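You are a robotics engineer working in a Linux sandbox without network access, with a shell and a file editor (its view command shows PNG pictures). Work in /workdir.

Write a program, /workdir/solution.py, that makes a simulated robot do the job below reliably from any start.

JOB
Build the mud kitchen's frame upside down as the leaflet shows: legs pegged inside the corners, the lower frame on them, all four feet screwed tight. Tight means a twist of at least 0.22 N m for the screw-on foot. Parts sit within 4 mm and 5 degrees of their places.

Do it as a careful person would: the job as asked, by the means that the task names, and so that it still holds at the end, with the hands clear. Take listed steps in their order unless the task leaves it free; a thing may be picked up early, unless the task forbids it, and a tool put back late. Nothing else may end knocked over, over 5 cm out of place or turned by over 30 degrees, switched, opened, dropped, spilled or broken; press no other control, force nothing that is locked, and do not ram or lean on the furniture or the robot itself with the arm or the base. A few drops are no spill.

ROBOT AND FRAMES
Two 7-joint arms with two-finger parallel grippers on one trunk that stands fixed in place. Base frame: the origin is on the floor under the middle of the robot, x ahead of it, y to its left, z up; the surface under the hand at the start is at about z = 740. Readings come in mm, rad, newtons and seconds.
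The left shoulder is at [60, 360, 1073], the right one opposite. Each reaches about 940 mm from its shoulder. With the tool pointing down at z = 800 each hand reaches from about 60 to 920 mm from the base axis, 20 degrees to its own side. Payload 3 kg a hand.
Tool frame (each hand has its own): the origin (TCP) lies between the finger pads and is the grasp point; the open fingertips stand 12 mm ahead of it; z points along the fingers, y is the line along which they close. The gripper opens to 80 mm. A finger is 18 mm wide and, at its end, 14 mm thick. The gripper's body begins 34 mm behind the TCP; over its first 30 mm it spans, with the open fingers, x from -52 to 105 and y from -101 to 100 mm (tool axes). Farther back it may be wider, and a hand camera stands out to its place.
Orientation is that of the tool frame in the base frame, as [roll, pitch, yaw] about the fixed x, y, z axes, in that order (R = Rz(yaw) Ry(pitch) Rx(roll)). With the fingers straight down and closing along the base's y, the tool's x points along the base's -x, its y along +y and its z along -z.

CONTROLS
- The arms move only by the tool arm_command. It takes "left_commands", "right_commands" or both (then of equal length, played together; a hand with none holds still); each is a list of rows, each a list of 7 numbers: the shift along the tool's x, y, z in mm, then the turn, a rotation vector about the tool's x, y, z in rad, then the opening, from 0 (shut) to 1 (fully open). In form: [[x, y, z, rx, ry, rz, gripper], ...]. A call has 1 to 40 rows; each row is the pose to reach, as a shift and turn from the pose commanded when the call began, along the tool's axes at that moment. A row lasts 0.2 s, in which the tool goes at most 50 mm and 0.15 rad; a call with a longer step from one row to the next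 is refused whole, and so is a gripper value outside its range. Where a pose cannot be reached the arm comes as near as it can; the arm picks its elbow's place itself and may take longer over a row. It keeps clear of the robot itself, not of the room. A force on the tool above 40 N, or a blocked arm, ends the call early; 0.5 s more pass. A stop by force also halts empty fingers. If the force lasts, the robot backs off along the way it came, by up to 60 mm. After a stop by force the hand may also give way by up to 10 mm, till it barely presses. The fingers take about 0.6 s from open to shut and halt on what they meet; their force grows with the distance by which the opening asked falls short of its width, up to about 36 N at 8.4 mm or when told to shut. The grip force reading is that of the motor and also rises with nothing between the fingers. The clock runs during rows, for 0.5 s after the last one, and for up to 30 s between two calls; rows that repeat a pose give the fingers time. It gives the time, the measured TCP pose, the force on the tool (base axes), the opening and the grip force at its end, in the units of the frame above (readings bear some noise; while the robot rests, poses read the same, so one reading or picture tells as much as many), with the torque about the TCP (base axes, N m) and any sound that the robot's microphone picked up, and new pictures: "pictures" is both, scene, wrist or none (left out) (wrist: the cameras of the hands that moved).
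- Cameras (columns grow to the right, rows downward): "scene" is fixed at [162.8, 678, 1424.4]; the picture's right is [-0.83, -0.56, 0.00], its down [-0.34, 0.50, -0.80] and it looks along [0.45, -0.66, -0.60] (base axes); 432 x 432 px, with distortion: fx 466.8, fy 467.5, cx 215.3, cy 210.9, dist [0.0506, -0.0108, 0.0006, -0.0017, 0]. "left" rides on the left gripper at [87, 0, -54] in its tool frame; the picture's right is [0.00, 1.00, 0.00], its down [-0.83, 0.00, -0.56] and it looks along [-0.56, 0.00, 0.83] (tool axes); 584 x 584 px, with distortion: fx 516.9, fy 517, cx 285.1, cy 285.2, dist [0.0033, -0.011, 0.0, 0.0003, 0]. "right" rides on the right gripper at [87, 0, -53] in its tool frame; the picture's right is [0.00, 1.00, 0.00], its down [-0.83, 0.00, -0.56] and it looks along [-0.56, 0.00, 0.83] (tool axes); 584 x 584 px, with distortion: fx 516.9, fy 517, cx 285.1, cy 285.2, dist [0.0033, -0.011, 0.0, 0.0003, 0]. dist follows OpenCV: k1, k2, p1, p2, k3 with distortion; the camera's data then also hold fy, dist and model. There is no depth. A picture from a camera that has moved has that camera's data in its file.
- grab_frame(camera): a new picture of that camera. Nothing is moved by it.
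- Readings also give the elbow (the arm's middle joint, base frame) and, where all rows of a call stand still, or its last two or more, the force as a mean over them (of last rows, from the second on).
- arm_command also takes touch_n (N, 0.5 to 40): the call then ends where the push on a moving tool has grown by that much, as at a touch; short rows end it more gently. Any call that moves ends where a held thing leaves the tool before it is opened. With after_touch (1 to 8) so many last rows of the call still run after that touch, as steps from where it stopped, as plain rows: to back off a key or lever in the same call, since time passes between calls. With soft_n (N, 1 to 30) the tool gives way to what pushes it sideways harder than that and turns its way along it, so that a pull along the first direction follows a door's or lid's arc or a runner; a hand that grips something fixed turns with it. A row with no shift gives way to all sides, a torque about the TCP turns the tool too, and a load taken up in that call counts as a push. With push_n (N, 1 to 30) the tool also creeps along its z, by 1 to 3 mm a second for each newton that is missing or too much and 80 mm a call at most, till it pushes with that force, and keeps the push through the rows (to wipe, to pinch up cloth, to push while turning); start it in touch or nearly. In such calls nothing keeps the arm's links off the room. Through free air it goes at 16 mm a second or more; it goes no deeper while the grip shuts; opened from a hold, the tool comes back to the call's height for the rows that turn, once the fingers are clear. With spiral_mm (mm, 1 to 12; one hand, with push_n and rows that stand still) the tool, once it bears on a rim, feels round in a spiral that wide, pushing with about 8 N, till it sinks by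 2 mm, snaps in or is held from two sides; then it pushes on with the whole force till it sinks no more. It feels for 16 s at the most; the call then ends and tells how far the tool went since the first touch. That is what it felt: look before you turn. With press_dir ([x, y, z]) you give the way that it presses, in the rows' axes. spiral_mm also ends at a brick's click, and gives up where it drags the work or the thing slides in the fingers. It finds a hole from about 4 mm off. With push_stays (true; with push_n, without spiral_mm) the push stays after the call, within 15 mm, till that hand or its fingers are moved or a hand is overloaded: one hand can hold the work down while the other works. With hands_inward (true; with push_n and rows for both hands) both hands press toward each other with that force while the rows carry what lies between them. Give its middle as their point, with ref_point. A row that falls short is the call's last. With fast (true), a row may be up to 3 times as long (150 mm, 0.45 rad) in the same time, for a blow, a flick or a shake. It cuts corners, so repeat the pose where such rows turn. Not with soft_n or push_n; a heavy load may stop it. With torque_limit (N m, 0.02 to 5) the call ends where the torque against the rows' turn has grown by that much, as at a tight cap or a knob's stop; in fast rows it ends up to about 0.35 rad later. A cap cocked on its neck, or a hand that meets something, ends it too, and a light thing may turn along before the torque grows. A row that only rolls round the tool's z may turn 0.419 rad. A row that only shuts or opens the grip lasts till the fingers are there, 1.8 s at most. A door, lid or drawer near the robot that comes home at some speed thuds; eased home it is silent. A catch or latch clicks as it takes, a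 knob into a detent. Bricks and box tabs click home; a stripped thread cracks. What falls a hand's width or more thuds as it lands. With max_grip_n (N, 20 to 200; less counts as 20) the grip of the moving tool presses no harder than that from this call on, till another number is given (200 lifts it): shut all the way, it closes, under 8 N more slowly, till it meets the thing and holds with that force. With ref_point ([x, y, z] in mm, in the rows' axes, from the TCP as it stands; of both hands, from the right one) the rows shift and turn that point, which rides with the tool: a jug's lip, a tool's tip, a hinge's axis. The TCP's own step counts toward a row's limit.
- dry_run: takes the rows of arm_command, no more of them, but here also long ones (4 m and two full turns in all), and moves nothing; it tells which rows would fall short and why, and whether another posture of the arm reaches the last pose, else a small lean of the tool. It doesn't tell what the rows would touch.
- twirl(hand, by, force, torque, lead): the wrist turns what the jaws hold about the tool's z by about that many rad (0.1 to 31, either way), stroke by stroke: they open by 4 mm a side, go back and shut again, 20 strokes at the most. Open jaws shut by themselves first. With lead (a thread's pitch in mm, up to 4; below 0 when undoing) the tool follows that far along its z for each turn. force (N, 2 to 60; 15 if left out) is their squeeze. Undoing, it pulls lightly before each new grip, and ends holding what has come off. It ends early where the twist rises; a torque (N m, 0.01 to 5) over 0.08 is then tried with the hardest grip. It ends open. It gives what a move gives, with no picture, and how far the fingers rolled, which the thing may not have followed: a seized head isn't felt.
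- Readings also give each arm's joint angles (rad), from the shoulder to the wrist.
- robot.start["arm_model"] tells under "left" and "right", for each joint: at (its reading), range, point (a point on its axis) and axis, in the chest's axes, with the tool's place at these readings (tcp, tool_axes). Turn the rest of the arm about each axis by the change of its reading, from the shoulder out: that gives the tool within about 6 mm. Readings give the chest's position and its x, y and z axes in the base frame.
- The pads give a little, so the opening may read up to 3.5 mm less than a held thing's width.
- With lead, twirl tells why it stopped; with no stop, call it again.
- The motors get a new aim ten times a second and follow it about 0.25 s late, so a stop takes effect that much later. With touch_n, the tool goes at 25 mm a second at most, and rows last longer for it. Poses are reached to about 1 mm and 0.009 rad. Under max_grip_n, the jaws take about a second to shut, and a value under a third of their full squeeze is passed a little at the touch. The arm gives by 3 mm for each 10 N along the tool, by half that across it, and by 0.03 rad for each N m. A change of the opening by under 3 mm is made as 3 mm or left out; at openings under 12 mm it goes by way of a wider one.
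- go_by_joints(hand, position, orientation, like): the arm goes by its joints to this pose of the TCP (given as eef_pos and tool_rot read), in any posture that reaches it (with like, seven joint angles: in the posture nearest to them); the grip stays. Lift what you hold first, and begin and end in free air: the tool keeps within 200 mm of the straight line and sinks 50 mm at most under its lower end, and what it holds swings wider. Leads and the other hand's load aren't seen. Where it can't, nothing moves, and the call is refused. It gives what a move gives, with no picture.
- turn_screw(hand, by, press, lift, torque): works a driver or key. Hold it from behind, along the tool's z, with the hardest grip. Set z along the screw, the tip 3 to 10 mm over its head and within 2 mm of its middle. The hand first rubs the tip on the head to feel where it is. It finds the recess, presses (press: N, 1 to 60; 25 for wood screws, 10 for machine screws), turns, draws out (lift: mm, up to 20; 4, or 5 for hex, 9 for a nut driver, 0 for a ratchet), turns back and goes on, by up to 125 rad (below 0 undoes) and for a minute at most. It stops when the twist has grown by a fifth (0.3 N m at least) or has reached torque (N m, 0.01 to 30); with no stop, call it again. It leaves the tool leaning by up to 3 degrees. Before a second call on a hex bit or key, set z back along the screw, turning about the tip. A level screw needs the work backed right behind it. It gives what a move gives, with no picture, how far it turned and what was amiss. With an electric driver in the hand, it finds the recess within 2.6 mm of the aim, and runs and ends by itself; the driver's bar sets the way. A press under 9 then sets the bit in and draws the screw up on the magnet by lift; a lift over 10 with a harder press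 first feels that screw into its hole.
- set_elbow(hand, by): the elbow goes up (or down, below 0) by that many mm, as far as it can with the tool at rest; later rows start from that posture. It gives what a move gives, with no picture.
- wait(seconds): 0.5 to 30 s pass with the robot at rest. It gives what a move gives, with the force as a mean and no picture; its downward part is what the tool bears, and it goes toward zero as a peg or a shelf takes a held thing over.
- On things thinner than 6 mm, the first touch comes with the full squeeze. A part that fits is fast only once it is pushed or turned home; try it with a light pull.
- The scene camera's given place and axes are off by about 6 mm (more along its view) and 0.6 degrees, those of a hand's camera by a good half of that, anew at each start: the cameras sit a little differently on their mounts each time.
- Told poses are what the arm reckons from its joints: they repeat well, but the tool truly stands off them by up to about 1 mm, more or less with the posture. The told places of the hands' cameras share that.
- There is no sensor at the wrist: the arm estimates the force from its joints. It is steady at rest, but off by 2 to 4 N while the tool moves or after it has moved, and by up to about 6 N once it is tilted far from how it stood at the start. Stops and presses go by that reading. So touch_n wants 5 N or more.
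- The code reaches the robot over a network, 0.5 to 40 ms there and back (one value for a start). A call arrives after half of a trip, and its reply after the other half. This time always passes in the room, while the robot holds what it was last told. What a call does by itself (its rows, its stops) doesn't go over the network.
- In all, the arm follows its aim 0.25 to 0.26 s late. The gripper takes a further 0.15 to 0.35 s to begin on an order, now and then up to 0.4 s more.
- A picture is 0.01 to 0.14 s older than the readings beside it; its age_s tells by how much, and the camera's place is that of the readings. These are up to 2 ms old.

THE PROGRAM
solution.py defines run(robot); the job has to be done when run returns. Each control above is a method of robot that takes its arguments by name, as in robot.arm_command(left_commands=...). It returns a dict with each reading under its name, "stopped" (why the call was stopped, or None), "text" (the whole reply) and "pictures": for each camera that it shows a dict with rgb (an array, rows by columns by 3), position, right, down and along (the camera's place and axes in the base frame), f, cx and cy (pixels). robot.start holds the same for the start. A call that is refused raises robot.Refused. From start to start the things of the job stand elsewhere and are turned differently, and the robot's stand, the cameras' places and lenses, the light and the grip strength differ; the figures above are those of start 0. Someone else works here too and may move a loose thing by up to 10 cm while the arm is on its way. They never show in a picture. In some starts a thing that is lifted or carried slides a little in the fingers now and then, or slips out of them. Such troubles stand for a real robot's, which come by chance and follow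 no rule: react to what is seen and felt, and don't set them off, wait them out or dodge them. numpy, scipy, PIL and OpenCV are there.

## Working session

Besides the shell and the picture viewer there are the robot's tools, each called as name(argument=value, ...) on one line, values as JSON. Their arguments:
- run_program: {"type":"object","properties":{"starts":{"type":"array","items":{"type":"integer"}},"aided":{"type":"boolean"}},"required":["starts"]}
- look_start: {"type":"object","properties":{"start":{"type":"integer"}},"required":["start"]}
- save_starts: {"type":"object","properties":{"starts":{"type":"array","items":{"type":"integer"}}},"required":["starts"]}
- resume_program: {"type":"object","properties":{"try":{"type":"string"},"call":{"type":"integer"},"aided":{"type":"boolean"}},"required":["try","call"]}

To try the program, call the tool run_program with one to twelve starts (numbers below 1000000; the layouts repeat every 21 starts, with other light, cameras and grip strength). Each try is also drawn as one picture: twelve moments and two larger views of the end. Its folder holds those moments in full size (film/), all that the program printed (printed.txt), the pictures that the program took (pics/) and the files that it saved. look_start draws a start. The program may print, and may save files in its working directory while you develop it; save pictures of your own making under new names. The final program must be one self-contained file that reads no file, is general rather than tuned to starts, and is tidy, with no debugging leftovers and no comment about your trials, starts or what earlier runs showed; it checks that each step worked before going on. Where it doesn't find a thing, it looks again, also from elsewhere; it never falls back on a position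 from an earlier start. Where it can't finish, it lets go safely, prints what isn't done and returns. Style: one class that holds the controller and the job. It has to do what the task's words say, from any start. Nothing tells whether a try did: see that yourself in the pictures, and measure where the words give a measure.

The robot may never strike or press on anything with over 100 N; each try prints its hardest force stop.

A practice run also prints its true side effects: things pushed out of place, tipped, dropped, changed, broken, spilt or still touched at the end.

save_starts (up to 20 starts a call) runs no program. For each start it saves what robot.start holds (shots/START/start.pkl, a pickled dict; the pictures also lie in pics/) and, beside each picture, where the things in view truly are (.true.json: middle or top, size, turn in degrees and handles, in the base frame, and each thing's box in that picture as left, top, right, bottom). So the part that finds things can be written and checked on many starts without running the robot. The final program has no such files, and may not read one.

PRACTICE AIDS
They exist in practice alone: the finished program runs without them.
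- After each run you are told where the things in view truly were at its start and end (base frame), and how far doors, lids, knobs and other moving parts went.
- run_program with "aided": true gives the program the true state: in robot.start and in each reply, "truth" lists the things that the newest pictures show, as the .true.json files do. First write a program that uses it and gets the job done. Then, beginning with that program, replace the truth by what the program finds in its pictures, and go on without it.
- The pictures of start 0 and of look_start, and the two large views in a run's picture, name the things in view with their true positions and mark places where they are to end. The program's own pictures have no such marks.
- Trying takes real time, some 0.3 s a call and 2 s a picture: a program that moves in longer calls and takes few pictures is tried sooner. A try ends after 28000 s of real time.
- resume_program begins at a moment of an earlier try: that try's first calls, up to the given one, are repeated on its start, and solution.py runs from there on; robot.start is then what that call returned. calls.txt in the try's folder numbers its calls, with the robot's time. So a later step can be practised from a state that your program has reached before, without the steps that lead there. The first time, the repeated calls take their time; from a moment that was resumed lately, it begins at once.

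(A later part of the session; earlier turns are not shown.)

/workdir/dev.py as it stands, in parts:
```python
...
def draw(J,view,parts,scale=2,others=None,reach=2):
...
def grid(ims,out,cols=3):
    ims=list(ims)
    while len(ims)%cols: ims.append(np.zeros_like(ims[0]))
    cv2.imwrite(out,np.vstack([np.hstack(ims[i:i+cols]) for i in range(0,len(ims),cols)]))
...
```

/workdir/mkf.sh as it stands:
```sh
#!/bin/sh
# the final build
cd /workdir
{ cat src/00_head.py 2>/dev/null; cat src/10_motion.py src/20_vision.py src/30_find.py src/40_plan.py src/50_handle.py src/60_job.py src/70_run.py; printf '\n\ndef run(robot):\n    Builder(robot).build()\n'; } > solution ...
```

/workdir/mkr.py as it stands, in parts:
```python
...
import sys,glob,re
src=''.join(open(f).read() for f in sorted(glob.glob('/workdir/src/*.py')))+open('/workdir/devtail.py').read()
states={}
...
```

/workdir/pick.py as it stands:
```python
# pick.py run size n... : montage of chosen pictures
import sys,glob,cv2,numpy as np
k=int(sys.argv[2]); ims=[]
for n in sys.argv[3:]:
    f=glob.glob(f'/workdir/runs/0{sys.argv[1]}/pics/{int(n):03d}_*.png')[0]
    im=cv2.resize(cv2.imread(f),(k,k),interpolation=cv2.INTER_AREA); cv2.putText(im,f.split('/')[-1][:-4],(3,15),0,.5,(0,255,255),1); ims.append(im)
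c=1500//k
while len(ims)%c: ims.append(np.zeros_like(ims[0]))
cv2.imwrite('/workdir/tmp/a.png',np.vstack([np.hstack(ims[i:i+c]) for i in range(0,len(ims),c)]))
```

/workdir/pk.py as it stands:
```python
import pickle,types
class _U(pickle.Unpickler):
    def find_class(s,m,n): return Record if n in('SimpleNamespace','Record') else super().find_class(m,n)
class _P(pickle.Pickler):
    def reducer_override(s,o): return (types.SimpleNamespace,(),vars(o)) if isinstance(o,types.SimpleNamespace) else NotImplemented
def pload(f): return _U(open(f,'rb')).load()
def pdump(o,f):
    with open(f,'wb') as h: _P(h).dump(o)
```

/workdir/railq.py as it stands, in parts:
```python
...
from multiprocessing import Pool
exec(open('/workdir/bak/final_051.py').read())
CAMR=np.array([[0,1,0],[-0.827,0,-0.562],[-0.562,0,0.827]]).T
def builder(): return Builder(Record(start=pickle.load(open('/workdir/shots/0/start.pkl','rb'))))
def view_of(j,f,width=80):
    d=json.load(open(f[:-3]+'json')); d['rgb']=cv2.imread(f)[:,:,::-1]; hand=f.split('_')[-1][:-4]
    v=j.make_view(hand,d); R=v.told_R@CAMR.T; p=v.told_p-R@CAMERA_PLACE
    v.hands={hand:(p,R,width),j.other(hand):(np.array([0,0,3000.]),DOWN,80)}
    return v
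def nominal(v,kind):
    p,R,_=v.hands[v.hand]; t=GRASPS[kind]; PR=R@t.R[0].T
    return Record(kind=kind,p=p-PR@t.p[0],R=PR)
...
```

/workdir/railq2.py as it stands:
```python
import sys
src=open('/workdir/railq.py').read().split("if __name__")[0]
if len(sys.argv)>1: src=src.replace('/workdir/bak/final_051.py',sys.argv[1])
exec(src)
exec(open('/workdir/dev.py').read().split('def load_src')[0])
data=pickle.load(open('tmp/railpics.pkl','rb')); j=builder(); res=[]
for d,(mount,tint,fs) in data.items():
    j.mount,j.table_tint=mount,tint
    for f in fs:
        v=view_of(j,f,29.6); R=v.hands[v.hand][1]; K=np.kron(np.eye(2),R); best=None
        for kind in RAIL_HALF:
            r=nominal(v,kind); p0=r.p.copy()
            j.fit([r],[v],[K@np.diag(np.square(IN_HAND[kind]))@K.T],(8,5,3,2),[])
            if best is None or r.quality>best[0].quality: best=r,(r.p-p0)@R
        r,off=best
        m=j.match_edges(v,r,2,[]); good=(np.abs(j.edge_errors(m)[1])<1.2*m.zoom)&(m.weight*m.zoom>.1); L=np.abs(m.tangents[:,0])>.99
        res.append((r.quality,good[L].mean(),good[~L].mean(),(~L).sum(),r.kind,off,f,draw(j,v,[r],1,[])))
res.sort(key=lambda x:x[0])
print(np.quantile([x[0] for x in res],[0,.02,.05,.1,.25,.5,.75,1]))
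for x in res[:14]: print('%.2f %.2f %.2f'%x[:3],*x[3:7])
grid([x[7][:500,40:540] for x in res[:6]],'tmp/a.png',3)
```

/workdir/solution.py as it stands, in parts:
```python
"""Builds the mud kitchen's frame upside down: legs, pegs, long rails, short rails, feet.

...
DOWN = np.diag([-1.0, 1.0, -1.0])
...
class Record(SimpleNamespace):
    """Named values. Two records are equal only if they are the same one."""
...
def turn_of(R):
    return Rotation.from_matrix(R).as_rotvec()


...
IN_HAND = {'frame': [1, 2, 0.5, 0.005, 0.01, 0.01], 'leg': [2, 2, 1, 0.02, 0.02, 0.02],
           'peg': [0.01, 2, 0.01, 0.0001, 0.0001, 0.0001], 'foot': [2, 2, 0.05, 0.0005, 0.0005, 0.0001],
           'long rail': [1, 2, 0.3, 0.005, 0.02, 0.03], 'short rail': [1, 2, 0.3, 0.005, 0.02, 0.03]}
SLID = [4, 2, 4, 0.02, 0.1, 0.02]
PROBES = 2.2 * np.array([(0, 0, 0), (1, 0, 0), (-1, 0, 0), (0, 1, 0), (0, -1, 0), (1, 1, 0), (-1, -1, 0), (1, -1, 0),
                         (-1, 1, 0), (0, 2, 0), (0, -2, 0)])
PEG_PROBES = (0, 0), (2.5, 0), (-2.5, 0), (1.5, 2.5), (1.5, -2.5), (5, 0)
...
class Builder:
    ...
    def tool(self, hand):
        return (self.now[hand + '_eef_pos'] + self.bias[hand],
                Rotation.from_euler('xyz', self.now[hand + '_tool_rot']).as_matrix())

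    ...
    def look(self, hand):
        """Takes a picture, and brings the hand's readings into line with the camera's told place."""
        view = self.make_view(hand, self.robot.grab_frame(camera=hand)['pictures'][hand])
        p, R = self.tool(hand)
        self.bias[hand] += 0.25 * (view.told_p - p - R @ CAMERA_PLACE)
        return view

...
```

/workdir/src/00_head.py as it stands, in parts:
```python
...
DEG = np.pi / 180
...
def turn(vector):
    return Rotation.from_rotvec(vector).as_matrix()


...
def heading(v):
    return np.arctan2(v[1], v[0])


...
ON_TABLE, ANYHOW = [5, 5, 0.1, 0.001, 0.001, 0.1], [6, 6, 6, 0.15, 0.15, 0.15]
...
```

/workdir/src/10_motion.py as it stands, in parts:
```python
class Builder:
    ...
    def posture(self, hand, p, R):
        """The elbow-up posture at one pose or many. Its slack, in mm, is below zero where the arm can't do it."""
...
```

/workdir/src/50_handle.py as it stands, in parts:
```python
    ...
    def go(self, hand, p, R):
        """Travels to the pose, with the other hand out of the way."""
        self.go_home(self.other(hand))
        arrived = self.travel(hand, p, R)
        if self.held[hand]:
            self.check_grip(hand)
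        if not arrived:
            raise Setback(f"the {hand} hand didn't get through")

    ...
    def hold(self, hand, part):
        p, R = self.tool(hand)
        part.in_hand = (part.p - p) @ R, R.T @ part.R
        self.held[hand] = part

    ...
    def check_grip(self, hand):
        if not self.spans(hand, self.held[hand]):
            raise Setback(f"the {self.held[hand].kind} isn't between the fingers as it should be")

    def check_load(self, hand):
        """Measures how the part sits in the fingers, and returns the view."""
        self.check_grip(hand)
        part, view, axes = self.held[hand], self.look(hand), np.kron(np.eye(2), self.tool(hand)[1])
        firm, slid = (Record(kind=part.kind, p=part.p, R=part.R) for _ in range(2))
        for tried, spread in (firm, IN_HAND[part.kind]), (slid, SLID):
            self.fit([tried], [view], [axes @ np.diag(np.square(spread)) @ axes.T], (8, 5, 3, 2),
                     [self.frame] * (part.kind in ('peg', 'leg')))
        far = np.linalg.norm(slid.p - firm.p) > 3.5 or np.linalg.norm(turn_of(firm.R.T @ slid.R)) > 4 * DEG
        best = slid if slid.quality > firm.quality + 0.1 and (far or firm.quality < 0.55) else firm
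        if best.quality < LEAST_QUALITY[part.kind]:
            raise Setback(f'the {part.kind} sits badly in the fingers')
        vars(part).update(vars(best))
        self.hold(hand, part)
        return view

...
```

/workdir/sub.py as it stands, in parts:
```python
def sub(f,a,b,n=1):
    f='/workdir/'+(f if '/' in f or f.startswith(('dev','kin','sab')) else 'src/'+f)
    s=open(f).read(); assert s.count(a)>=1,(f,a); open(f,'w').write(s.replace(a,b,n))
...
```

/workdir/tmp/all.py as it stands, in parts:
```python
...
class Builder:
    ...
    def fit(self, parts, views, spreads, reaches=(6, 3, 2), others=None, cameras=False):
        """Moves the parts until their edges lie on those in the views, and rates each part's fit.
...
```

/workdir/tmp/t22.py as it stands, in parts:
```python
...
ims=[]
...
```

View /workdir/tmp/a.png

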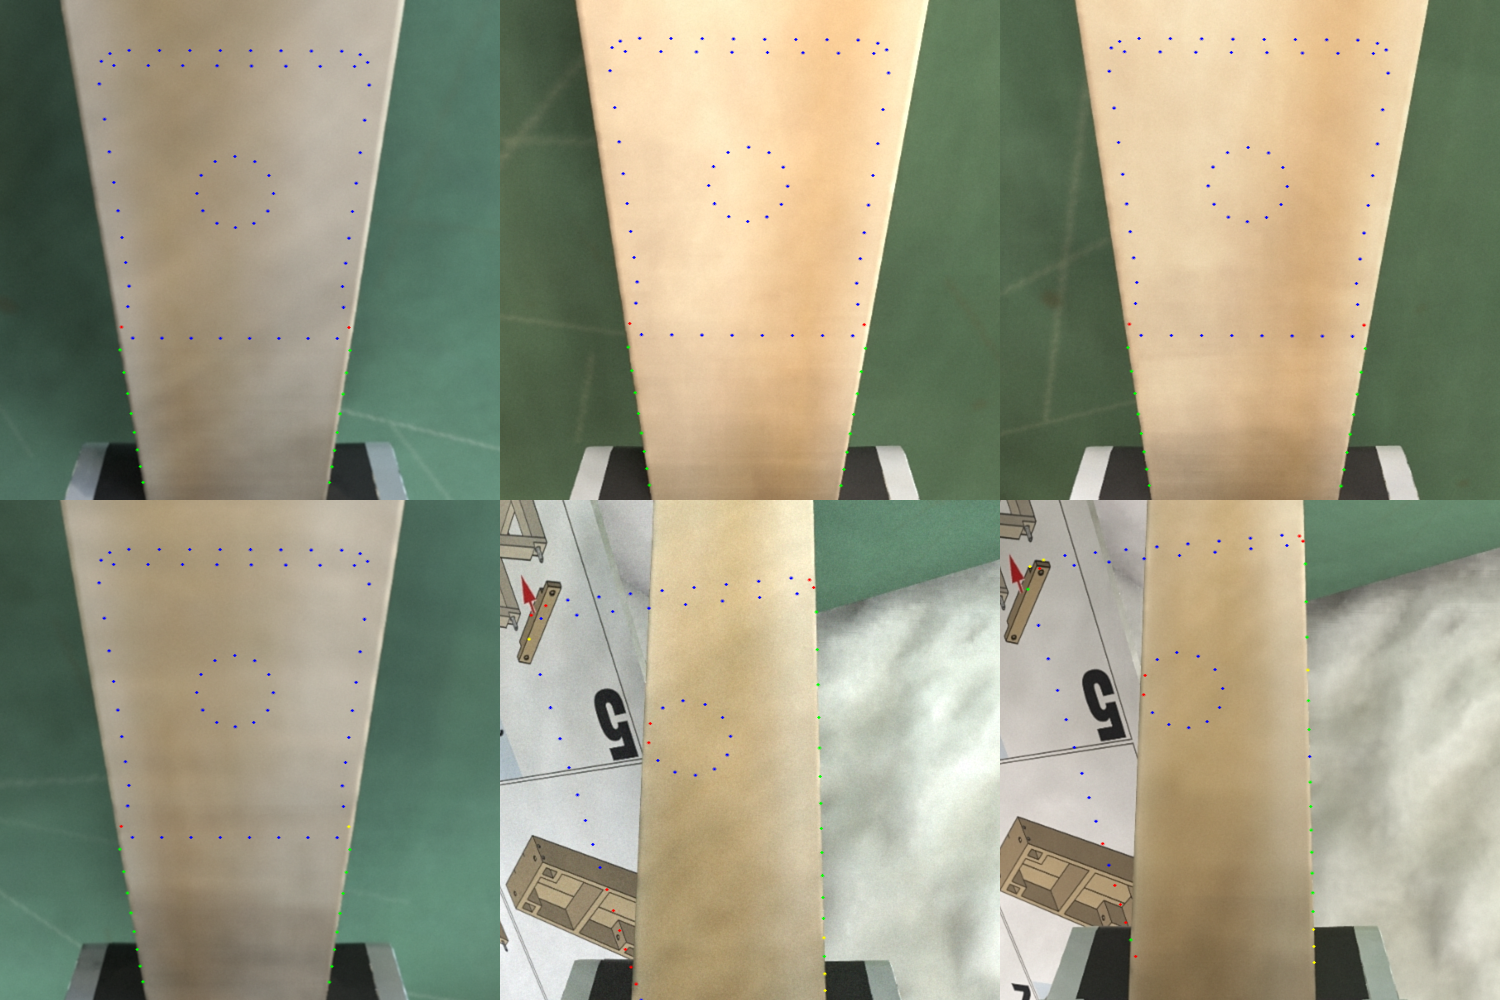

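```bash
cd /workdir && sed -i 's/for x in res\[:6\]\]/for x in res[6:12]]/' railq2.py && python3 railq2.py >/dev/null; for s in 99 101 104; do echo $s; python3 - <<E
import glob
fs=sorted((f.split('/')[-1][:-4] for f in glob.glob('/workdir/runs/051_start$s/pics/*.png')),key=lambda f:int(f.split('_')[0]))
print(' '.join(f.replace('_left','l').replace('_right','r') for f in fs))
E
done
```

```text
99
000_scene 000l 000r 005l 008l 010l 012l 015l 017l 019l 021l 024r 026r 028r 031r 033r 036r 038r 041r 044l 051l 053l 059l 062l 069l 071l 077l 079l 086l 088l 094l 098r 105r 108r 116r 123l 130l 132l 140l 145r 152r 154r 162r 165l 169l 171l 173l 175l 178l 180l 182l 184l 186r 189r 191r 193r 195r 197r 199r 202r 205l 211l 213l 218l 220l 227l 229l 234l 236l 243l 245l 253l 255l 261l 263l 267l 277l 279l 286l 288l 292l 302l 306r 312r 314r 319r 328r 331r 338r 340r 344r 354r 356r 360r 366r 368r 373r 377r 387r 391l 395l 402l 404l 411l 418l 420l 422l 424l 426l 428l 430l 432l 434r 436r 438r 440r 443r 445r 447r 449r 451l 453l 459l 461l 467l 471l 480l 483r 485r 491r 493r 498r 502r 515r 518l 520l 526l 528l 534l 538l 551l 554r 560r 564r 618r 622l 628l 630l 684l 686l 692l 694l 745l 748r 754r 757r 814r 817l 819l 821l 823l 825l 827l 829l 831l 833r 835r 837r 839r 841r 843r 846r 848r
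101
000_scene 000l 000r 005l 008l 010l 012l 015l 017l 019l 022l 024r 027r 029r 032r 035r 037r 039r 042r 045l 052l 054l 060l 064r 077l 079l 081l 084l 086l 089l 091l 093l 096r 098r 100r 102r 105r 107r 109r 111r 114l 120l 122l 128l 132l 138l 140l 148l 150l 157l 159l 167l 171r 177r 179r 187r 194l 200l 203l 210l 215r 221r 223r 231r 234l 241l 243l 247l 257l 259l 265l 267l 271l 281l 287r 294r 296r 300r 310r 315r 321r 323r 327r 337r 339r 342r 349r 351r 358r 365l 367l 369l 371l 373l 375l 377l 379l 381r 383r 386r 388r 390r 392r 394r 396r 398r 400r 407r 409r 413r 416r 425r 428l 430l 437l 439l 443l 447l 456l 459r 462r 468r 470r 475r 478r 491r 495l 497l 503l 505l 509l 513l 526l 528l 535l 537l 601l 604r 610r 614r 664r 669r 675r 677r 728r 735l 741l 743l 807l 810l 812l 814l 816l 818l 820l 822l 824l 826r 828r 830r 833r 835r 837r 839r 841r
104
000_scene 000l 000r 005l 007l 009l 012l 014l 017l 019l 021l 025r 028r 030r 032r 035r 037r 039r 042r 047r 054r 056r 062r 065r 072r 074r 080r 084l 091l 093l 099l 103l 110l 114l 119l 123l 129l 131l 137l 141r 147r 149r 155r 157r 164r 166r 171r 175l 181l 184l 192l 194l 200l 203l 210l 214r 220r 228l 230l 232l 235l 237l 239l 241l 243l 245r 248r 250r 252r 254r 256r 258r 260r 263r 269r 271r 282l 287l 291r 297r 299r 307r 310l 316l 318l 326l 328l 334l 336l 340l 350l 352l 358l 360l 365l 374l 379r 386r 388r 392r 401r 407r 413r 415r 419r 428r 431r 433r 439r 441r 448r 455l 457l 459l 461l 463l 465l 467l 469l 472r 474r 476r 478r 481r 483r 485r 487r 489r 491r 497r 499r 503r 506r 516r 519l 521l 527l 529l 534l 537l 547l 549l 551l 557l 559l 563l 566l 588l 591r 593r 599r 601r 605r 608r 621r 628l 634l 636l 686l 690r 696r 699r 752r 755l 761l 763l 815l 818r 824r 827r 879r 883l 885l 887l 889l 891l 893l 895l 897l 899r 901r 903r 905r 907r 909r 911r 913r
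```

View /workdir/tmp/a.png

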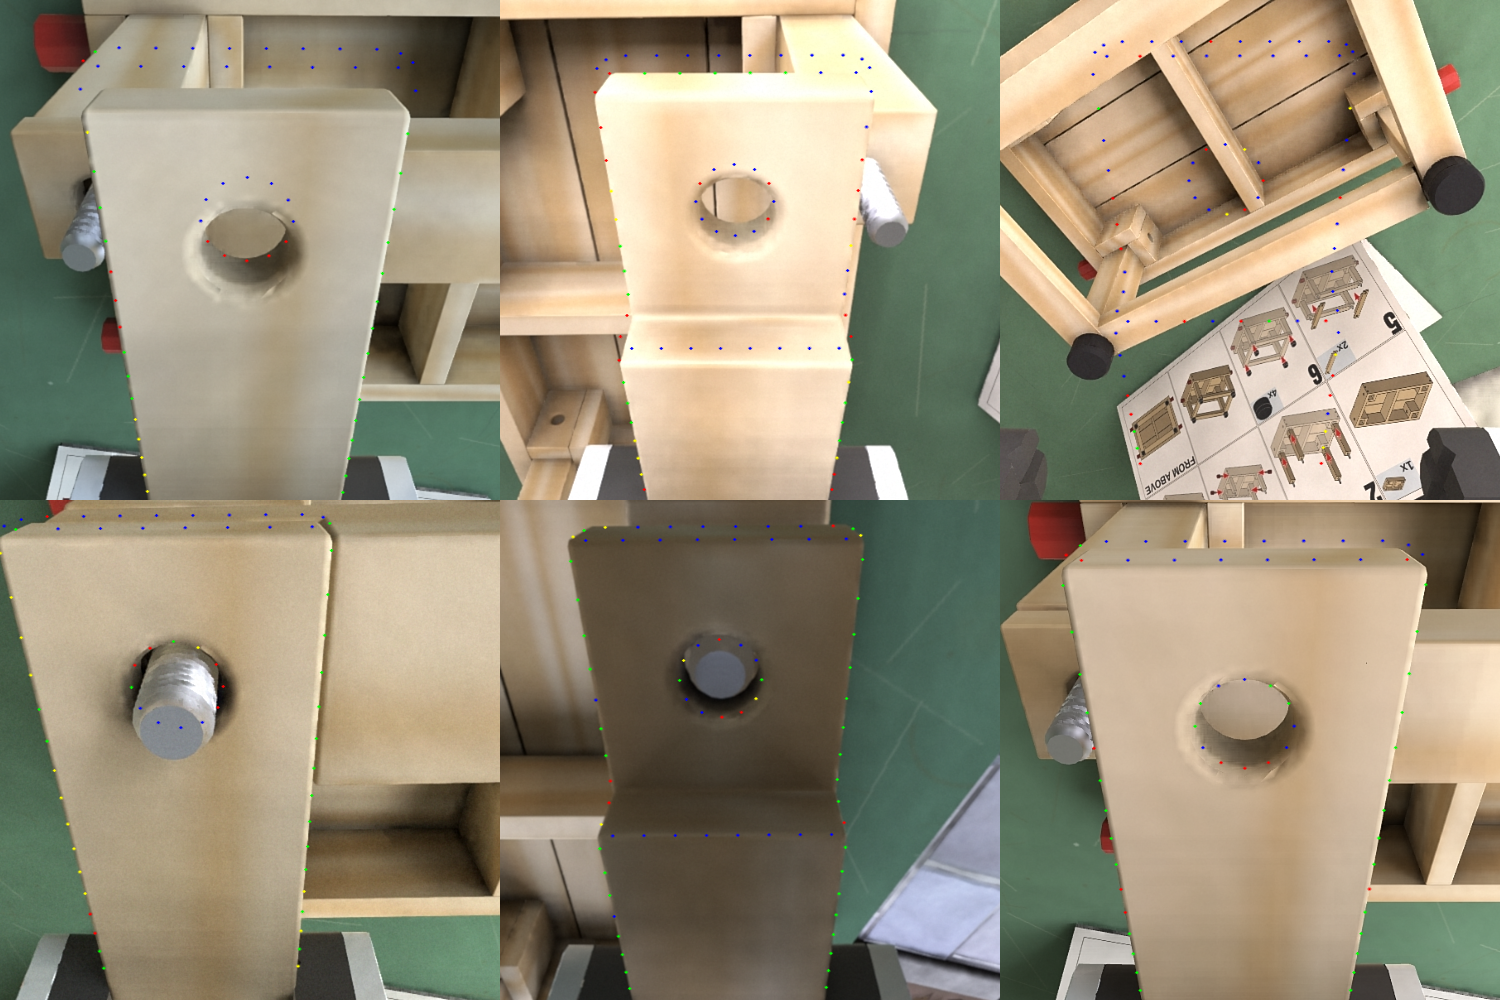

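```bash
cd /workdir && cat > railq3.py <<'E'
exec(open('/workdir/railq.py').read().split("if __name__")[0])
exec(open('/workdir/dev.py').read().split('def load_src')[0])
data=pickle.load(open('tmp/railpics.pkl','rb')); j=builder(); ims=[]
d='runs/051_start108'; j.mount,j.table_tint,_=data[d]; print(j.mount)
for a,b in (497,503),(554,560),(614,620),(668,675):
    va=view_of(j,f'{d}/pics/{a}_right.png',42); vb=view_of(j,f'{d}/pics/{b}_right.png',29.6)
    r=nominal(vb,'short rail'); r.p=r.p*(1,1,0)+749*Z; r.R=turn(Z*heading(r.R[:,0])); p0=r.p.copy()
    j.fit([r],[va],[ON_TABLE],(14,8,5,3,2),[]); print(a,'tool',vb.hands['right'][0],'nominal',p0,'seen',r.p,round(heading(r.R[:,0])/DEG,1),round(r.quality,2),'span',j.posture('right',*vb.hands['right'][:2]).span)
    ims.append(draw(j,va,[r],1,[])[:,100:480])
grid(ims,'tmp/a.png',4)
E
python3 railq3.py
```

```text
{'left': array([ 4.46, -2.9 , -0.09,  0.01, -0.01,  0.  ]), 'right': array([ 1.11, -1.69,  2.53, -0.  , -0.  , -0.  ])}
497 tool [ 577.14 -462.2   786.86] nominal [ 604.62 -462.32  749.  ] seen [ 607.02 -462.43  748.98] 0.0 0.94 span 447.01625095913505
554 tool [ 633.6  -462.22  786.46] nominal [ 606.08 -462.02  749.  ] seen [ 606.51 -462.88  749.02] 179.9 0.96 span 501.9932435560937
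614 tool [ 576.58 -461.38  787.26] nominal [ 604.03 -461.69  749.  ] seen [ 606.04 -461.    748.98] -0.4 0.92 span 446.82366734440706
668 tool [ 633.87 -456.64  787.16] nominal [ 606.39 -456.32  749.  ] seen [ 605.46 -457.09  749.02] 179.1 0.98 span 499.7075336142844
```

View /workdir/tmp/a.png

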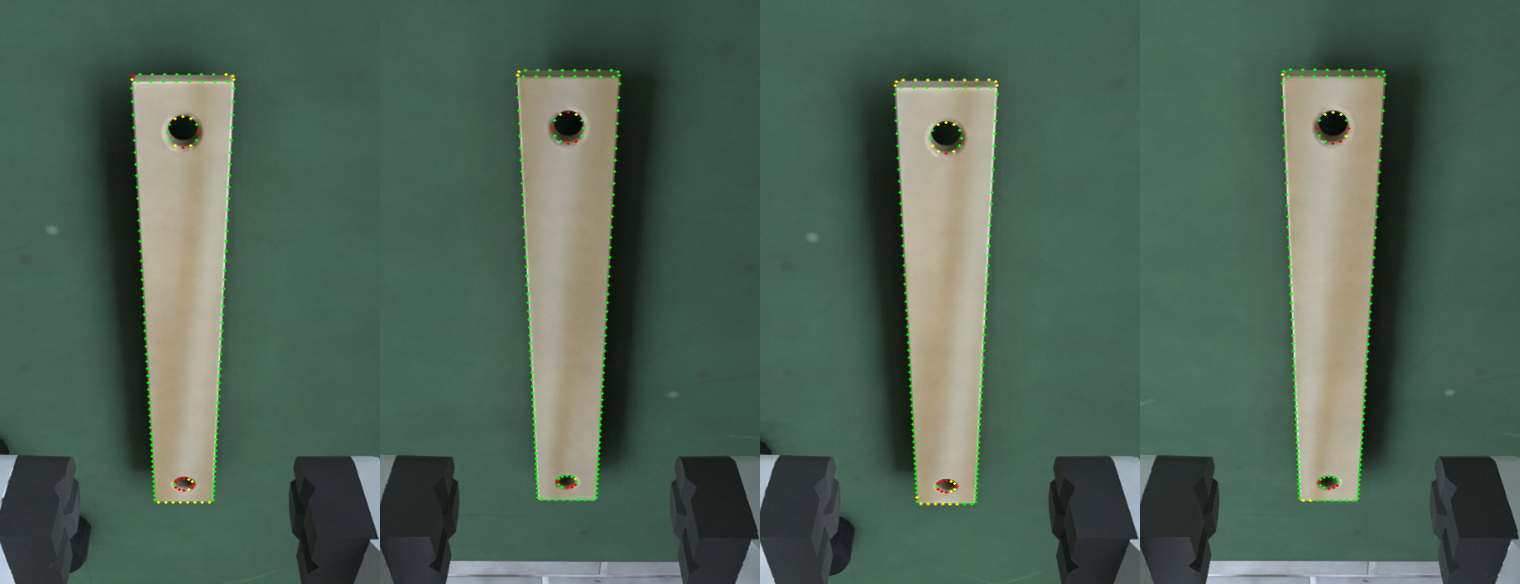

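```bash
cd /workdir && python3 pick.py 51_start99 370 395 402 404 411 && cp tmp/a.png tmp/p1.png && python3 pick.py 51_start101 370 342 349 351 358 && cp tmp/a.png tmp/p2.png && python3 pick.py 51_start104 370 433 439 441 448 && python3 -c "
import cv2,numpy as np
cv2.imwrite('tmp/a.png',np.vstack([cv2.imread(f'tmp/{n}.png') for n in ('p1','p2','a')]))"
```

```text
(no output)
```

View /workdir/tmp/a.png

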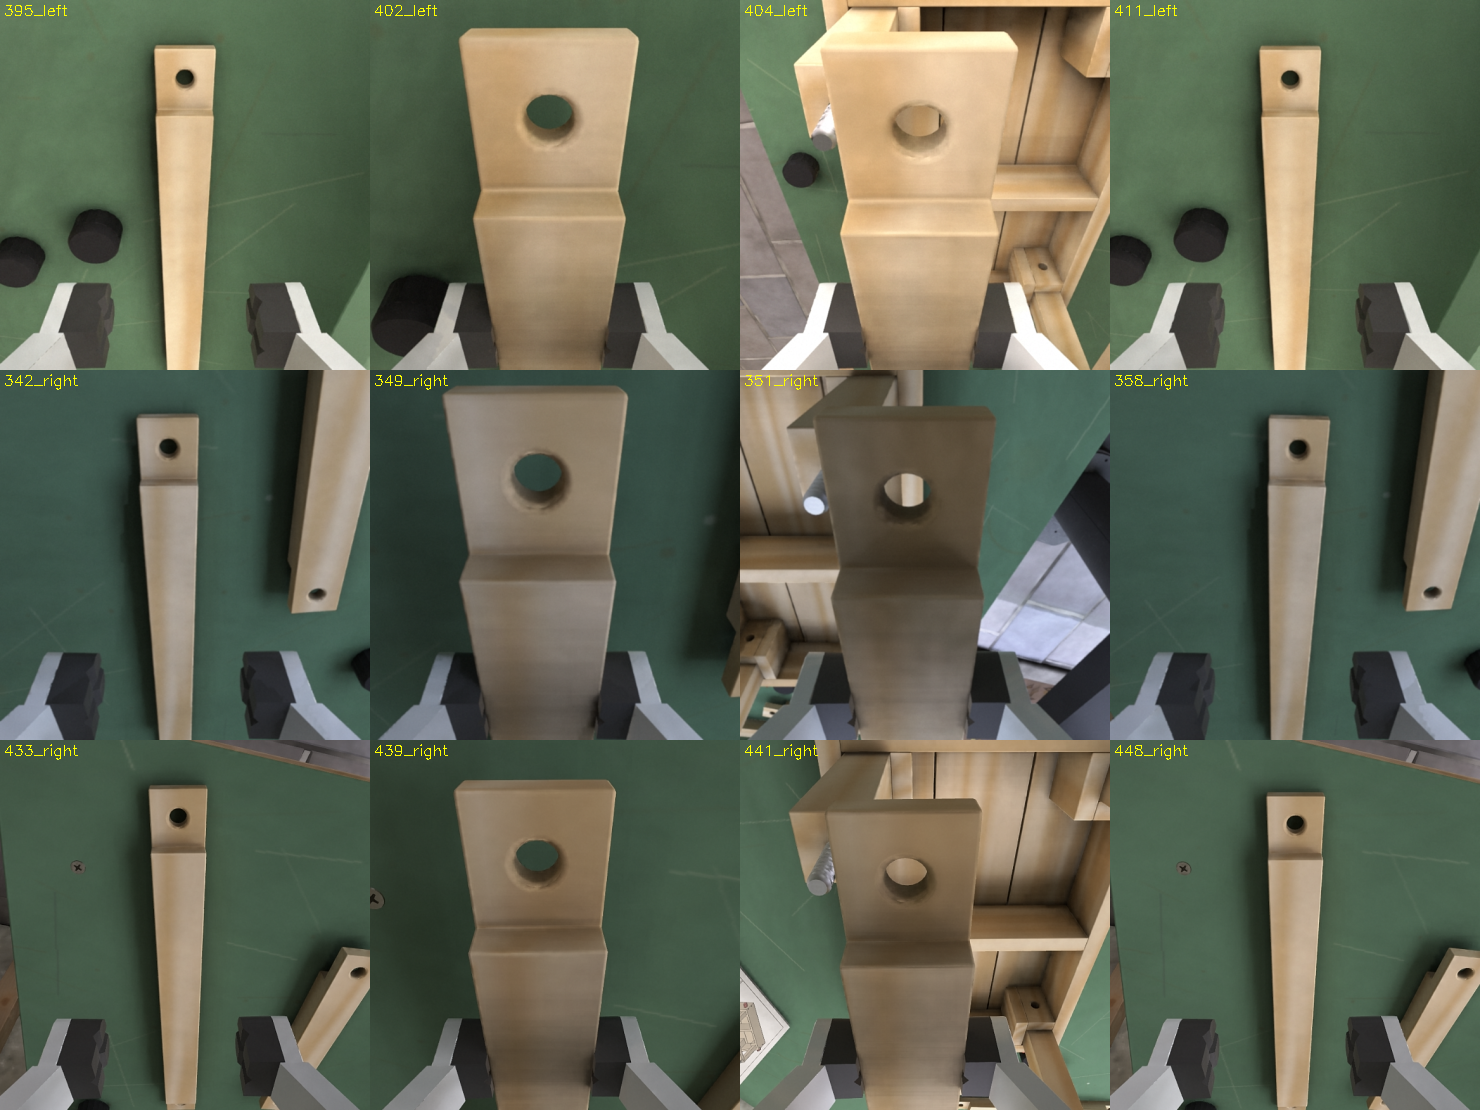

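```bash
cd /workdir && cat sub.py && python3 - <<'E'
import re
f='/workdir/src/50_handle.py'; s=open(f).read()
old=s[s.index("        self.check_grip(hand)\n        part, view, axes = "):s.index("        far = np.linalg.norm(slid.p - firm.p)")]
new='''        def fitted(spread, slide=0.0):
            tried, axes = Record(kind=part.kind, p=part.p + slide * R[:, 0], R=part.R), np.kron(np.eye(2), R)
            self.fit([tried], [view], [axes @ np.diag(np.square(spread)) @ axes.T], (8, 5, 3, 2),
                     [self.frame] * (part.kind in ('peg', 'leg')))
            return tried

        self.check_grip(hand)
        part, view, R = self.held[hand], self.look(hand), self.tool(hand)[1]
        firm, slid = fitted(IN_HAND[part.kind]), fitted(SLID)
        if 'rail' in part.kind and firm.quality < 0.45:
            shifted = [fitted(IN_HAND[part.kind], slide) for slide in (-5, -2.5, 2.5, 5)]
            firm = max([firm] + [tried for tried in shifted if tried.quality > 0.6], key=lambda tried: tried.quality)
'''
open(f,'w').write(s.replace(old,new))
E
./mkf.sh && diff solution.py bak/final_051.py; cat > railq4.py <<'E'
src=open('/workdir/railq.py').read().split("if __name__")[0]
exec(src.replace('/workdir/bak/final_051.py',sys.argv[1]) if (sys:=__import__('sys')) else '')
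exec(open('/workdir/dev.py').read().split('def load_src')[0])
data=pickle.load(open('tmp/railpics.pkl','rb')); j=builder(); ims=[]
for s,kind,ns in ((108,'short rail',(503,505)),(108,'short rail',(620,)),(108,'short rail',(560,563)),(108,'short rail',(675,678,682,685)),(99,'long rail',(402,404)),(101,'long rail',(349,351)),(104,'long rail',(439,441)),(103,'long rail',(342,344))):
    d=f'runs/051_start{s}'; j.mount,j.table_tint,_=data[d]; part=None
    for n in ns:
        f=glob.glob(f'{d}/pics/{n}_*.png')[0]; v=view_of(j,f,29.6); h=v.hand; p,R,_=v.hands[h]
        j.look=lambda h:v; j.tool=lambda h_:(p,R); j.check_grip=lambda h:None
        nom=nominal(v,kind)
        if part is None: part=nom; nom=nominal(v,kind); j.hold(h,part)
        part.p,part.R=p+R@part.in_hand[0],R@part.in_hand[1]; j.parts=[part]
        try: j.check_load(h); print(s,n,'ok',round(part.quality,2),(part.p-nom.p)@R,turn_of(part.R@nom.R.T)@R/DEG)
        except Setback as e: print(s,n,e)
        j.tool=lambda h_:(np.zeros(3),DOWN)
        ims.append(cv2.resize(draw(j,v,[part],1,[])[:500,40:540],(375,375),interpolation=cv2.INTER_AREA))
grid(ims,'tmp/a.png',4)
E
echo OLD; python3 railq4.py /workdir/bak/final_051.py; echo NEW; python3 railq4.py /workdir/solution.py
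```

```text
def sub(f,a,b,n=1):
    f='/workdir/'+(f if '/' in f or f.startswith(('dev','kin','sab')) else 'src/'+f)
    s=open(f).read(); assert s.count(a)>=1,(f,a); open(f,'w').write(s.replace(a,b,n))
def cut(f,a,b,new):
    f='/workdir/'+(f if '/' in f or f.startswith(('dev','kin','sab')) else 'src/'+f)
    s=open(f).read(); i=s.index(a); j=s.index(b,i) if b else len(s); open(f,'w').write(s[:i]+new+s[j:])
1601,1602c1601,1604
<         def fitted(spread, slide=0.0):
<             tried, axes = Record(kind=part.kind, p=part.p + slide * R[:, 0], R=part.R), np.kron(np.eye(2), R)
---
>         self.check_grip(hand)
>         part, view, axes = self.held[hand], self.look(hand), np.kron(np.eye(2), self.tool(hand)[1])
>         firm, slid = (Record(kind=part.kind, p=part.p, R=part.R) for _ in range(2))
>         for tried, spread in (firm, IN_HAND[part.kind]), (slid, SLID):
1605,1612d1606
<             return tried
< 
<         self.check_grip(hand)
<         part, view, R = self.held[hand], self.look(hand), self.tool(hand)[1]
<         firm, slid = fitted(IN_HAND[part.kind]), fitted(SLID)
<         if 'rail' in part.kind and firm.quality < 0.45:
<             shifted = [fitted(IN_HAND[part.kind], slide) for slide in (-5, -2.5, 2.5, 5)]
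<             firm = max([firm] + [tried for tried in shifted if tried.quality > 0.6], key=lambda tried: tried.quality)
OLD
108 503 ok 0.33 [-0.72  0.78  0.01] [ 0.02 -0.07  0.16]
108 505 ok 0.3 [-1.19  0.84  0.03] [ 0.02 -0.04  0.11]
108 620 the short rail sits badly in the fingers
108 560 ok 0.83 [ 1.04  1.02 -0.15] [ 0.02 -0.01 -0.41]
108 563 ok 0.32 [ 1.6   0.78 -4.92] [ 0.09 -0.21  0.02]
108 675 ok 0.83 [-0.36  0.76  0.19] [ 0.02 -0.65  0.16]
108 678 ok 0.7 [-0.56  0.72  0.32] [0.01 0.17 0.27]
108 682 ok 0.7 [-0.47  0.65  0.46] [0.03 0.36 0.28]
108 685 ok 0.68 [-0.49  0.82  0.65] [0.03 0.82 0.09]
99 402 ok 0.74 [-0.41 -0.43  0.01] [-0.02 -0.03 -0.03]
99 404 ok 0.35 [ 1.22  1.6  -0.01] [ 0.01  1.59 -0.86]
101 349 ok 0.88 [-0.85 -0.08  0.02] [-0.02 -0.31  0.28]
101 351 the long rail sits badly in the fingers
104 439 ok 0.88 [-0.16 -0.11 -0.02] [0.03 0.13 0.22]
104 441 the long rail sits badly in the fingers
NEW
108 503 ok 0.83 [-2.9  0.8  0. ] [ 0.03 -0.1   0.16]
108 505 ok 0.73 [-2.86  0.77 -0.04] [ 0.02 -0.31  0.23]
108 620 ok 0.63 [-2.99  0.79  0.08] [-0.01 -0.69  0.17]
108 560 ok 0.83 [ 1.04  1.02 -0.15] [ 0.02 -0.01 -0.41]
108 563 ok 0.32 [ 1.6   0.78 -4.92] [ 0.09 -0.21  0.02]
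108 675 ok 0.83 [-0.36  0.76  0.19] [ 0.02 -0.65  0.16]
108 678 ok 0.7 [-0.56  0.72  0.32] [0.01 0.17 0.27]
108 682 ok 0.7 [-0.47  0.65  0.46] [0.03 0.36 0.28]
108 685 ok 0.68 [-0.49  0.82  0.65] [0.03 0.82 0.09]
99 402 ok 0.74 [-0.41 -0.43  0.01] [-0.02 -0.03 -0.03]
99 404 ok 0.35 [ 1.22  1.6  -0.01] [ 0.01  1.59 -0.86]
101 349 ok 0.88 [-0.85 -0.08  0.02] [-0.02 -0.31  0.28]
101 351 the long rail sits badly in the fingers
104 439 ok 0.88 [-0.16 -0.11 -0.02] [0.03 0.13 0.22]
104 441 ok 0.74 [-3.89  0.26 -0.04] [ 0.05  0.23 -0.04]Traceback (most recent call last):
  File "/workdir/railq4.py", line 8, in <module>
    f=glob.glob(f'{d}/pics/{n}_*.png')[0]; v=view_of(j,f,29.6); h=v.hand; p,R,_=v.hands[h]
      ~~~~~~~~~~~~~~~~~~~~~~~~~~~~~~~~^^^
IndexError: list index out of range
Traceback (most recent call last):
  File "/workdir/railq4.py", line 8, in <module>
    f=glob.glob(f'{d}/pics/{n}_*.png')[0]; v=view_of(j,f,29.6); h=v.hand; p,R,_=v.hands[h]
      ~~~~~~~~~~~~~~~~~~~~~~~~~~~~~~~~^^^
IndexError: list index out of range
```

View /workdir/tmp/a.png

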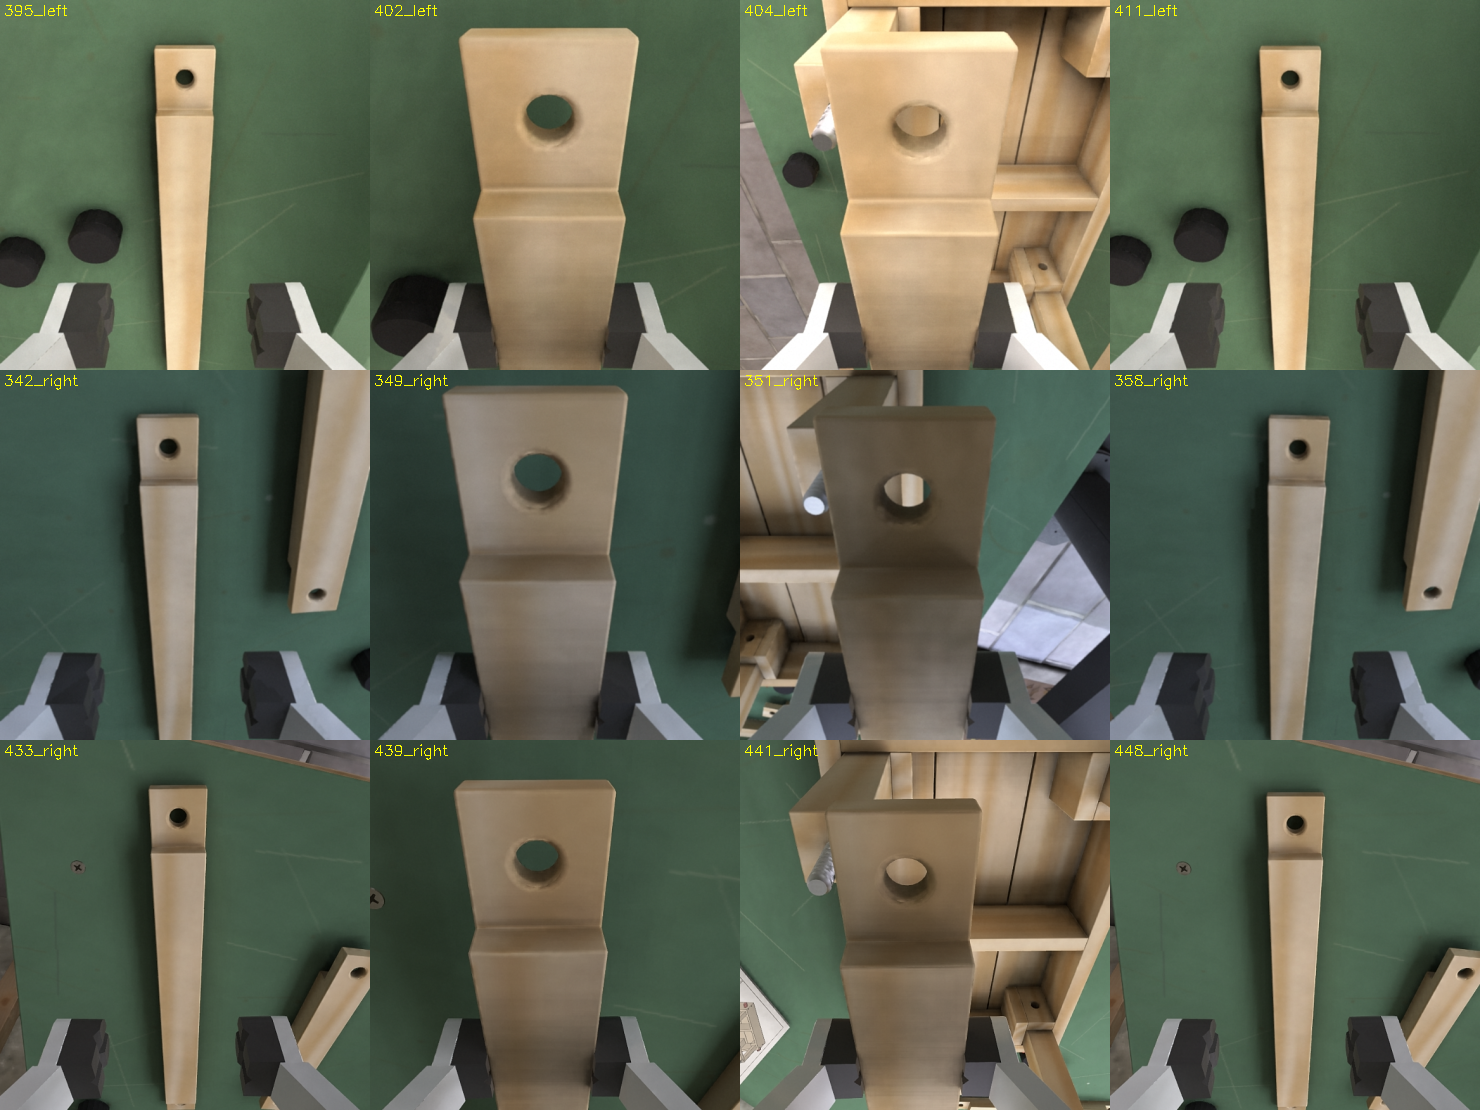

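```bash
cd /workdir && python3 - <<'E'
from sub import *
sub('50_handle.py','''        def fitted(spread, slide=0.0):
            tried, axes = Record(kind=part.kind, p=part.p + slide * R[:, 0], R=part.R), np.kron(np.eye(2), R)
''','''        def fitted(spread, slide=(0, 0, 0)):
            tried, axes = Record(kind=part.kind, p=part.p + R @ slide, R=part.R), np.kron(np.eye(2), R)
''')
sub('50_handle.py','''        if 'rail' in part.kind and firm.quality < 0.45:
            shifted = [fitted(IN_HAND[part.kind], slide) for slide in (-5, -2.5, 2.5, 5)]
            firm = max([firm] + [tried for tried in shifted if tried.quality > 0.6], key=lambda tried: tried.quality)
''','''        if 'rail' in part.kind and max(firm.quality, slid.quality) < 0.5:
            clear = [tried for slide in RAIL_SLIDES if (tried := fitted(SLID, slide)).quality > 0.6]
            slid = max(clear, key=lambda tried: tried.quality, default=slid)
''')
import glob
f=[f for f in glob.glob('/workdir/src/*.py') if 'SLID = [' in open(f).read()][0]
sub(f,"SLID = [4, 2, 4, 0.02, 0.1, 0.02]\n","SLID = [4, 2, 4, 0.02, 0.1, 0.02]\nRAIL_SLIDES = [(x, 0, z) for x in (-6, -3, 0, 3, 6) for z in (-4, 0, 4) if x or z]\n")
E
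./mkf.sh; ls runs/051_start103/pics | grep '^3[3-5].*png' | tr '\n' ' '; sed -i "s/(342,344)/(344,)/" railq4.py; time python3 railq4.py /workdir/solution.py
```

```text
330_left.png 335_left.png 341_left.png 344_left.png 348_left.png 351_left.png Traceback (most recent call last):
  File "<stdin>", line 16, in <module>
  File "/workdir/sub.py", line 3, in sub
    s=open(f).read(); assert s.count(a)>=1,(f,a); open(f,'w').write(s.replace(a,b,n))
      ~~~~^^^
FileNotFoundError: [Errno 2] No such file or directory: '/workdir//workdir/src/00_head.py'
Traceback (most recent call last):
  File "/workdir/railq4.py", line 13, in <module>
    try: j.check_load(h); print(s,n,'ok',round(part.quality,2),(part.p-nom.p)@R,turn_of(part.R@nom.R.T)@R/DEG)
         ~~~~~~~~~~~~^^^
  File "<string>", line 1611, in check_load
NameError: name 'RAIL_SLIDES' is not defined. Did you mean: 'RAIL_LEVEL'?

real	0m0.644s
user	0m0.687s
sys	0m0.047s
```

View /workdir/tmp/a.png

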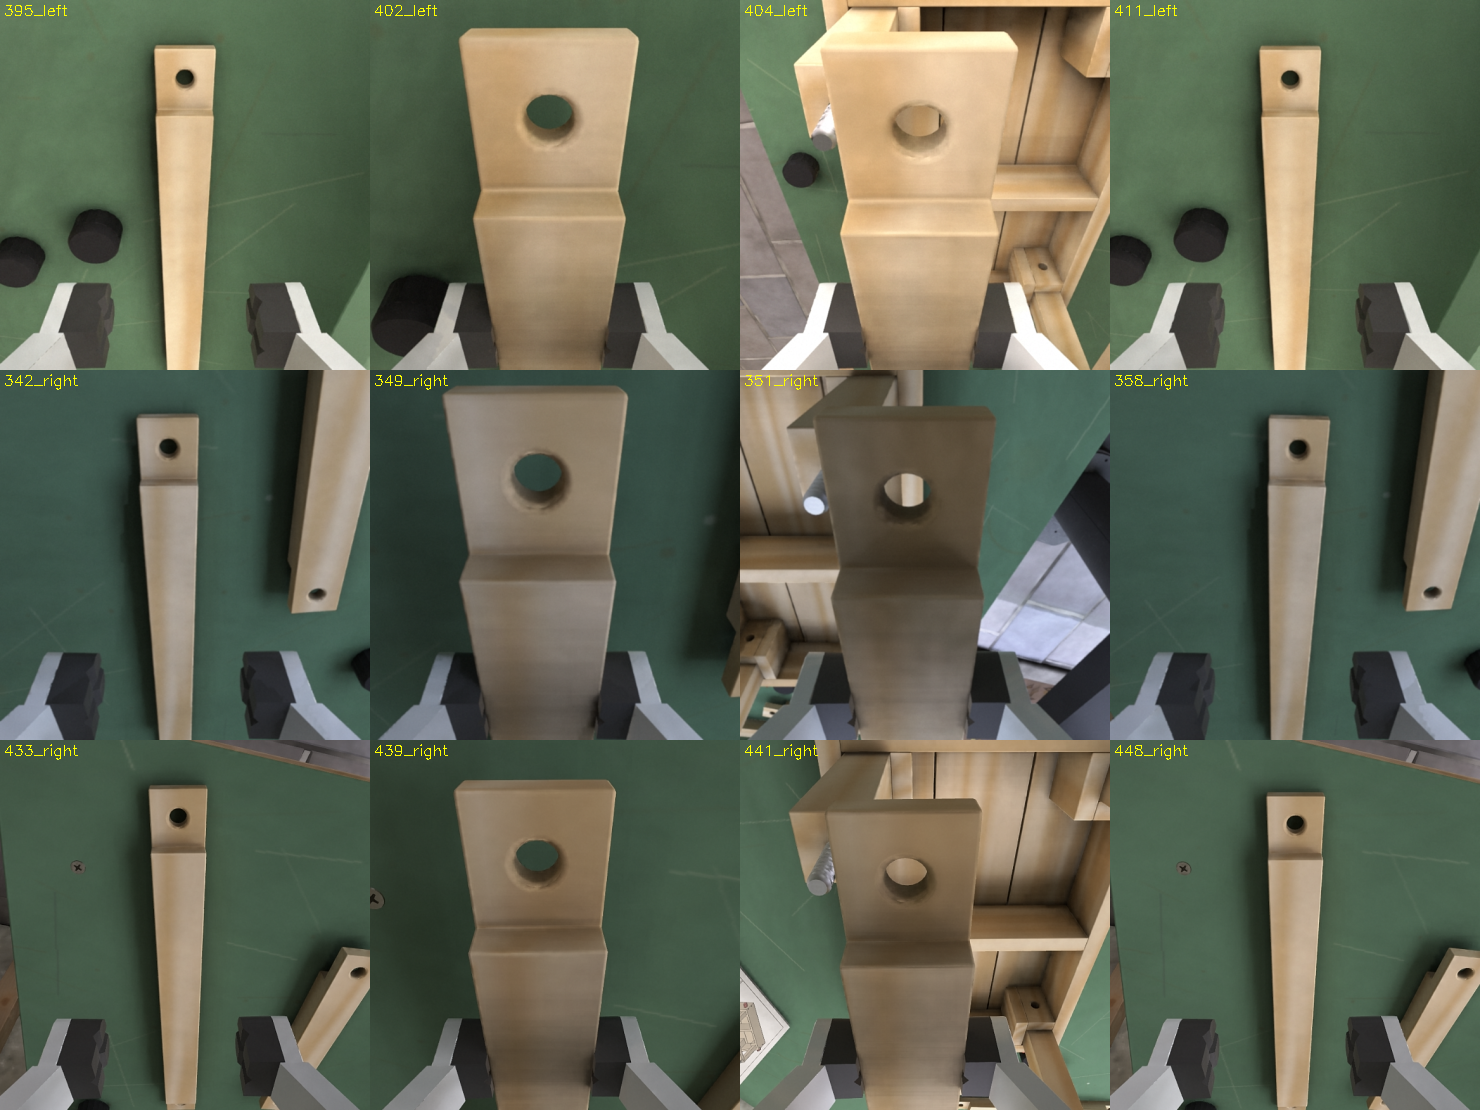

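```bash
cd /workdir && python3 - <<'E'
from sub import *
sub('00_head.py',"SLID = [4, 2, 4, 0.02, 0.1, 0.02]\n","SLID = [4, 2, 4, 0.02, 0.1, 0.02]\nRAIL_SLIDES = [(x, 0, z) for x in (-6, -3, 0, 3, 6) for z in (-4, 0, 4) if x or z]\n")
E
./mkf.sh; sed -i "s/(344,)/(341,344,348,351)/" railq4.py; time python3 railq4.py /workdir/solution.py
```

```text
108 503 ok 0.8 [-2.88  0.76  0.11] [ 0.4  -0.01  0.16]
108 505 ok 0.73 [-2.85  0.75  0.06] [ 0.39 -0.25  0.22]
108 620 ok 0.67 [-2.97  0.81  0.39] [-0.   -0.45  0.15]
108 560 ok 0.83 [ 1.04  1.02 -0.15] [ 0.02 -0.01 -0.41]
108 563 ok 0.32 [ 1.6   0.78 -4.92] [ 0.09 -0.21  0.02]
108 675 ok 0.83 [-0.36  0.76  0.19] [ 0.02 -0.65  0.16]
108 678 ok 0.7 [-0.56  0.72  0.32] [0.01 0.17 0.27]
108 682 ok 0.7 [-0.47  0.65  0.46] [0.03 0.36 0.28]
108 685 ok 0.68 [-0.49  0.82  0.65] [0.03 0.82 0.09]
99 402 ok 0.74 [-0.41 -0.43  0.01] [-0.02 -0.03 -0.03]
99 404 ok 0.62 [-0.36 -0.58  7.13] [0.02 4.61 0.05]
101 349 ok 0.88 [-0.85 -0.08  0.02] [-0.02 -0.31  0.28]
101 351 the long rail sits badly in the fingers
104 439 ok 0.88 [-0.16 -0.11 -0.02] [0.03 0.13 0.22]
104 441 ok 0.74 [-3.88  0.24  0.05] [ 0.16  0.26 -0.03]
103 341 ok 0.95 [-1.09  0.98  0.09] [ 0.02  0.91 -0.33]
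103 344 ok 0.53 [-1.16  1.71  0.15] [ 0.05  0.87 -0.67]
103 348 ok 0.65 [-0.79  1.08  0.18] [ 0.04  0.87 -0.38]
103 351 ok 0.7 [-1.41  1.12  0.26] [ 0.04  1.05 -0.38]
real	0m2.727s
user	0m2.605s
sys	0m0.159s
```

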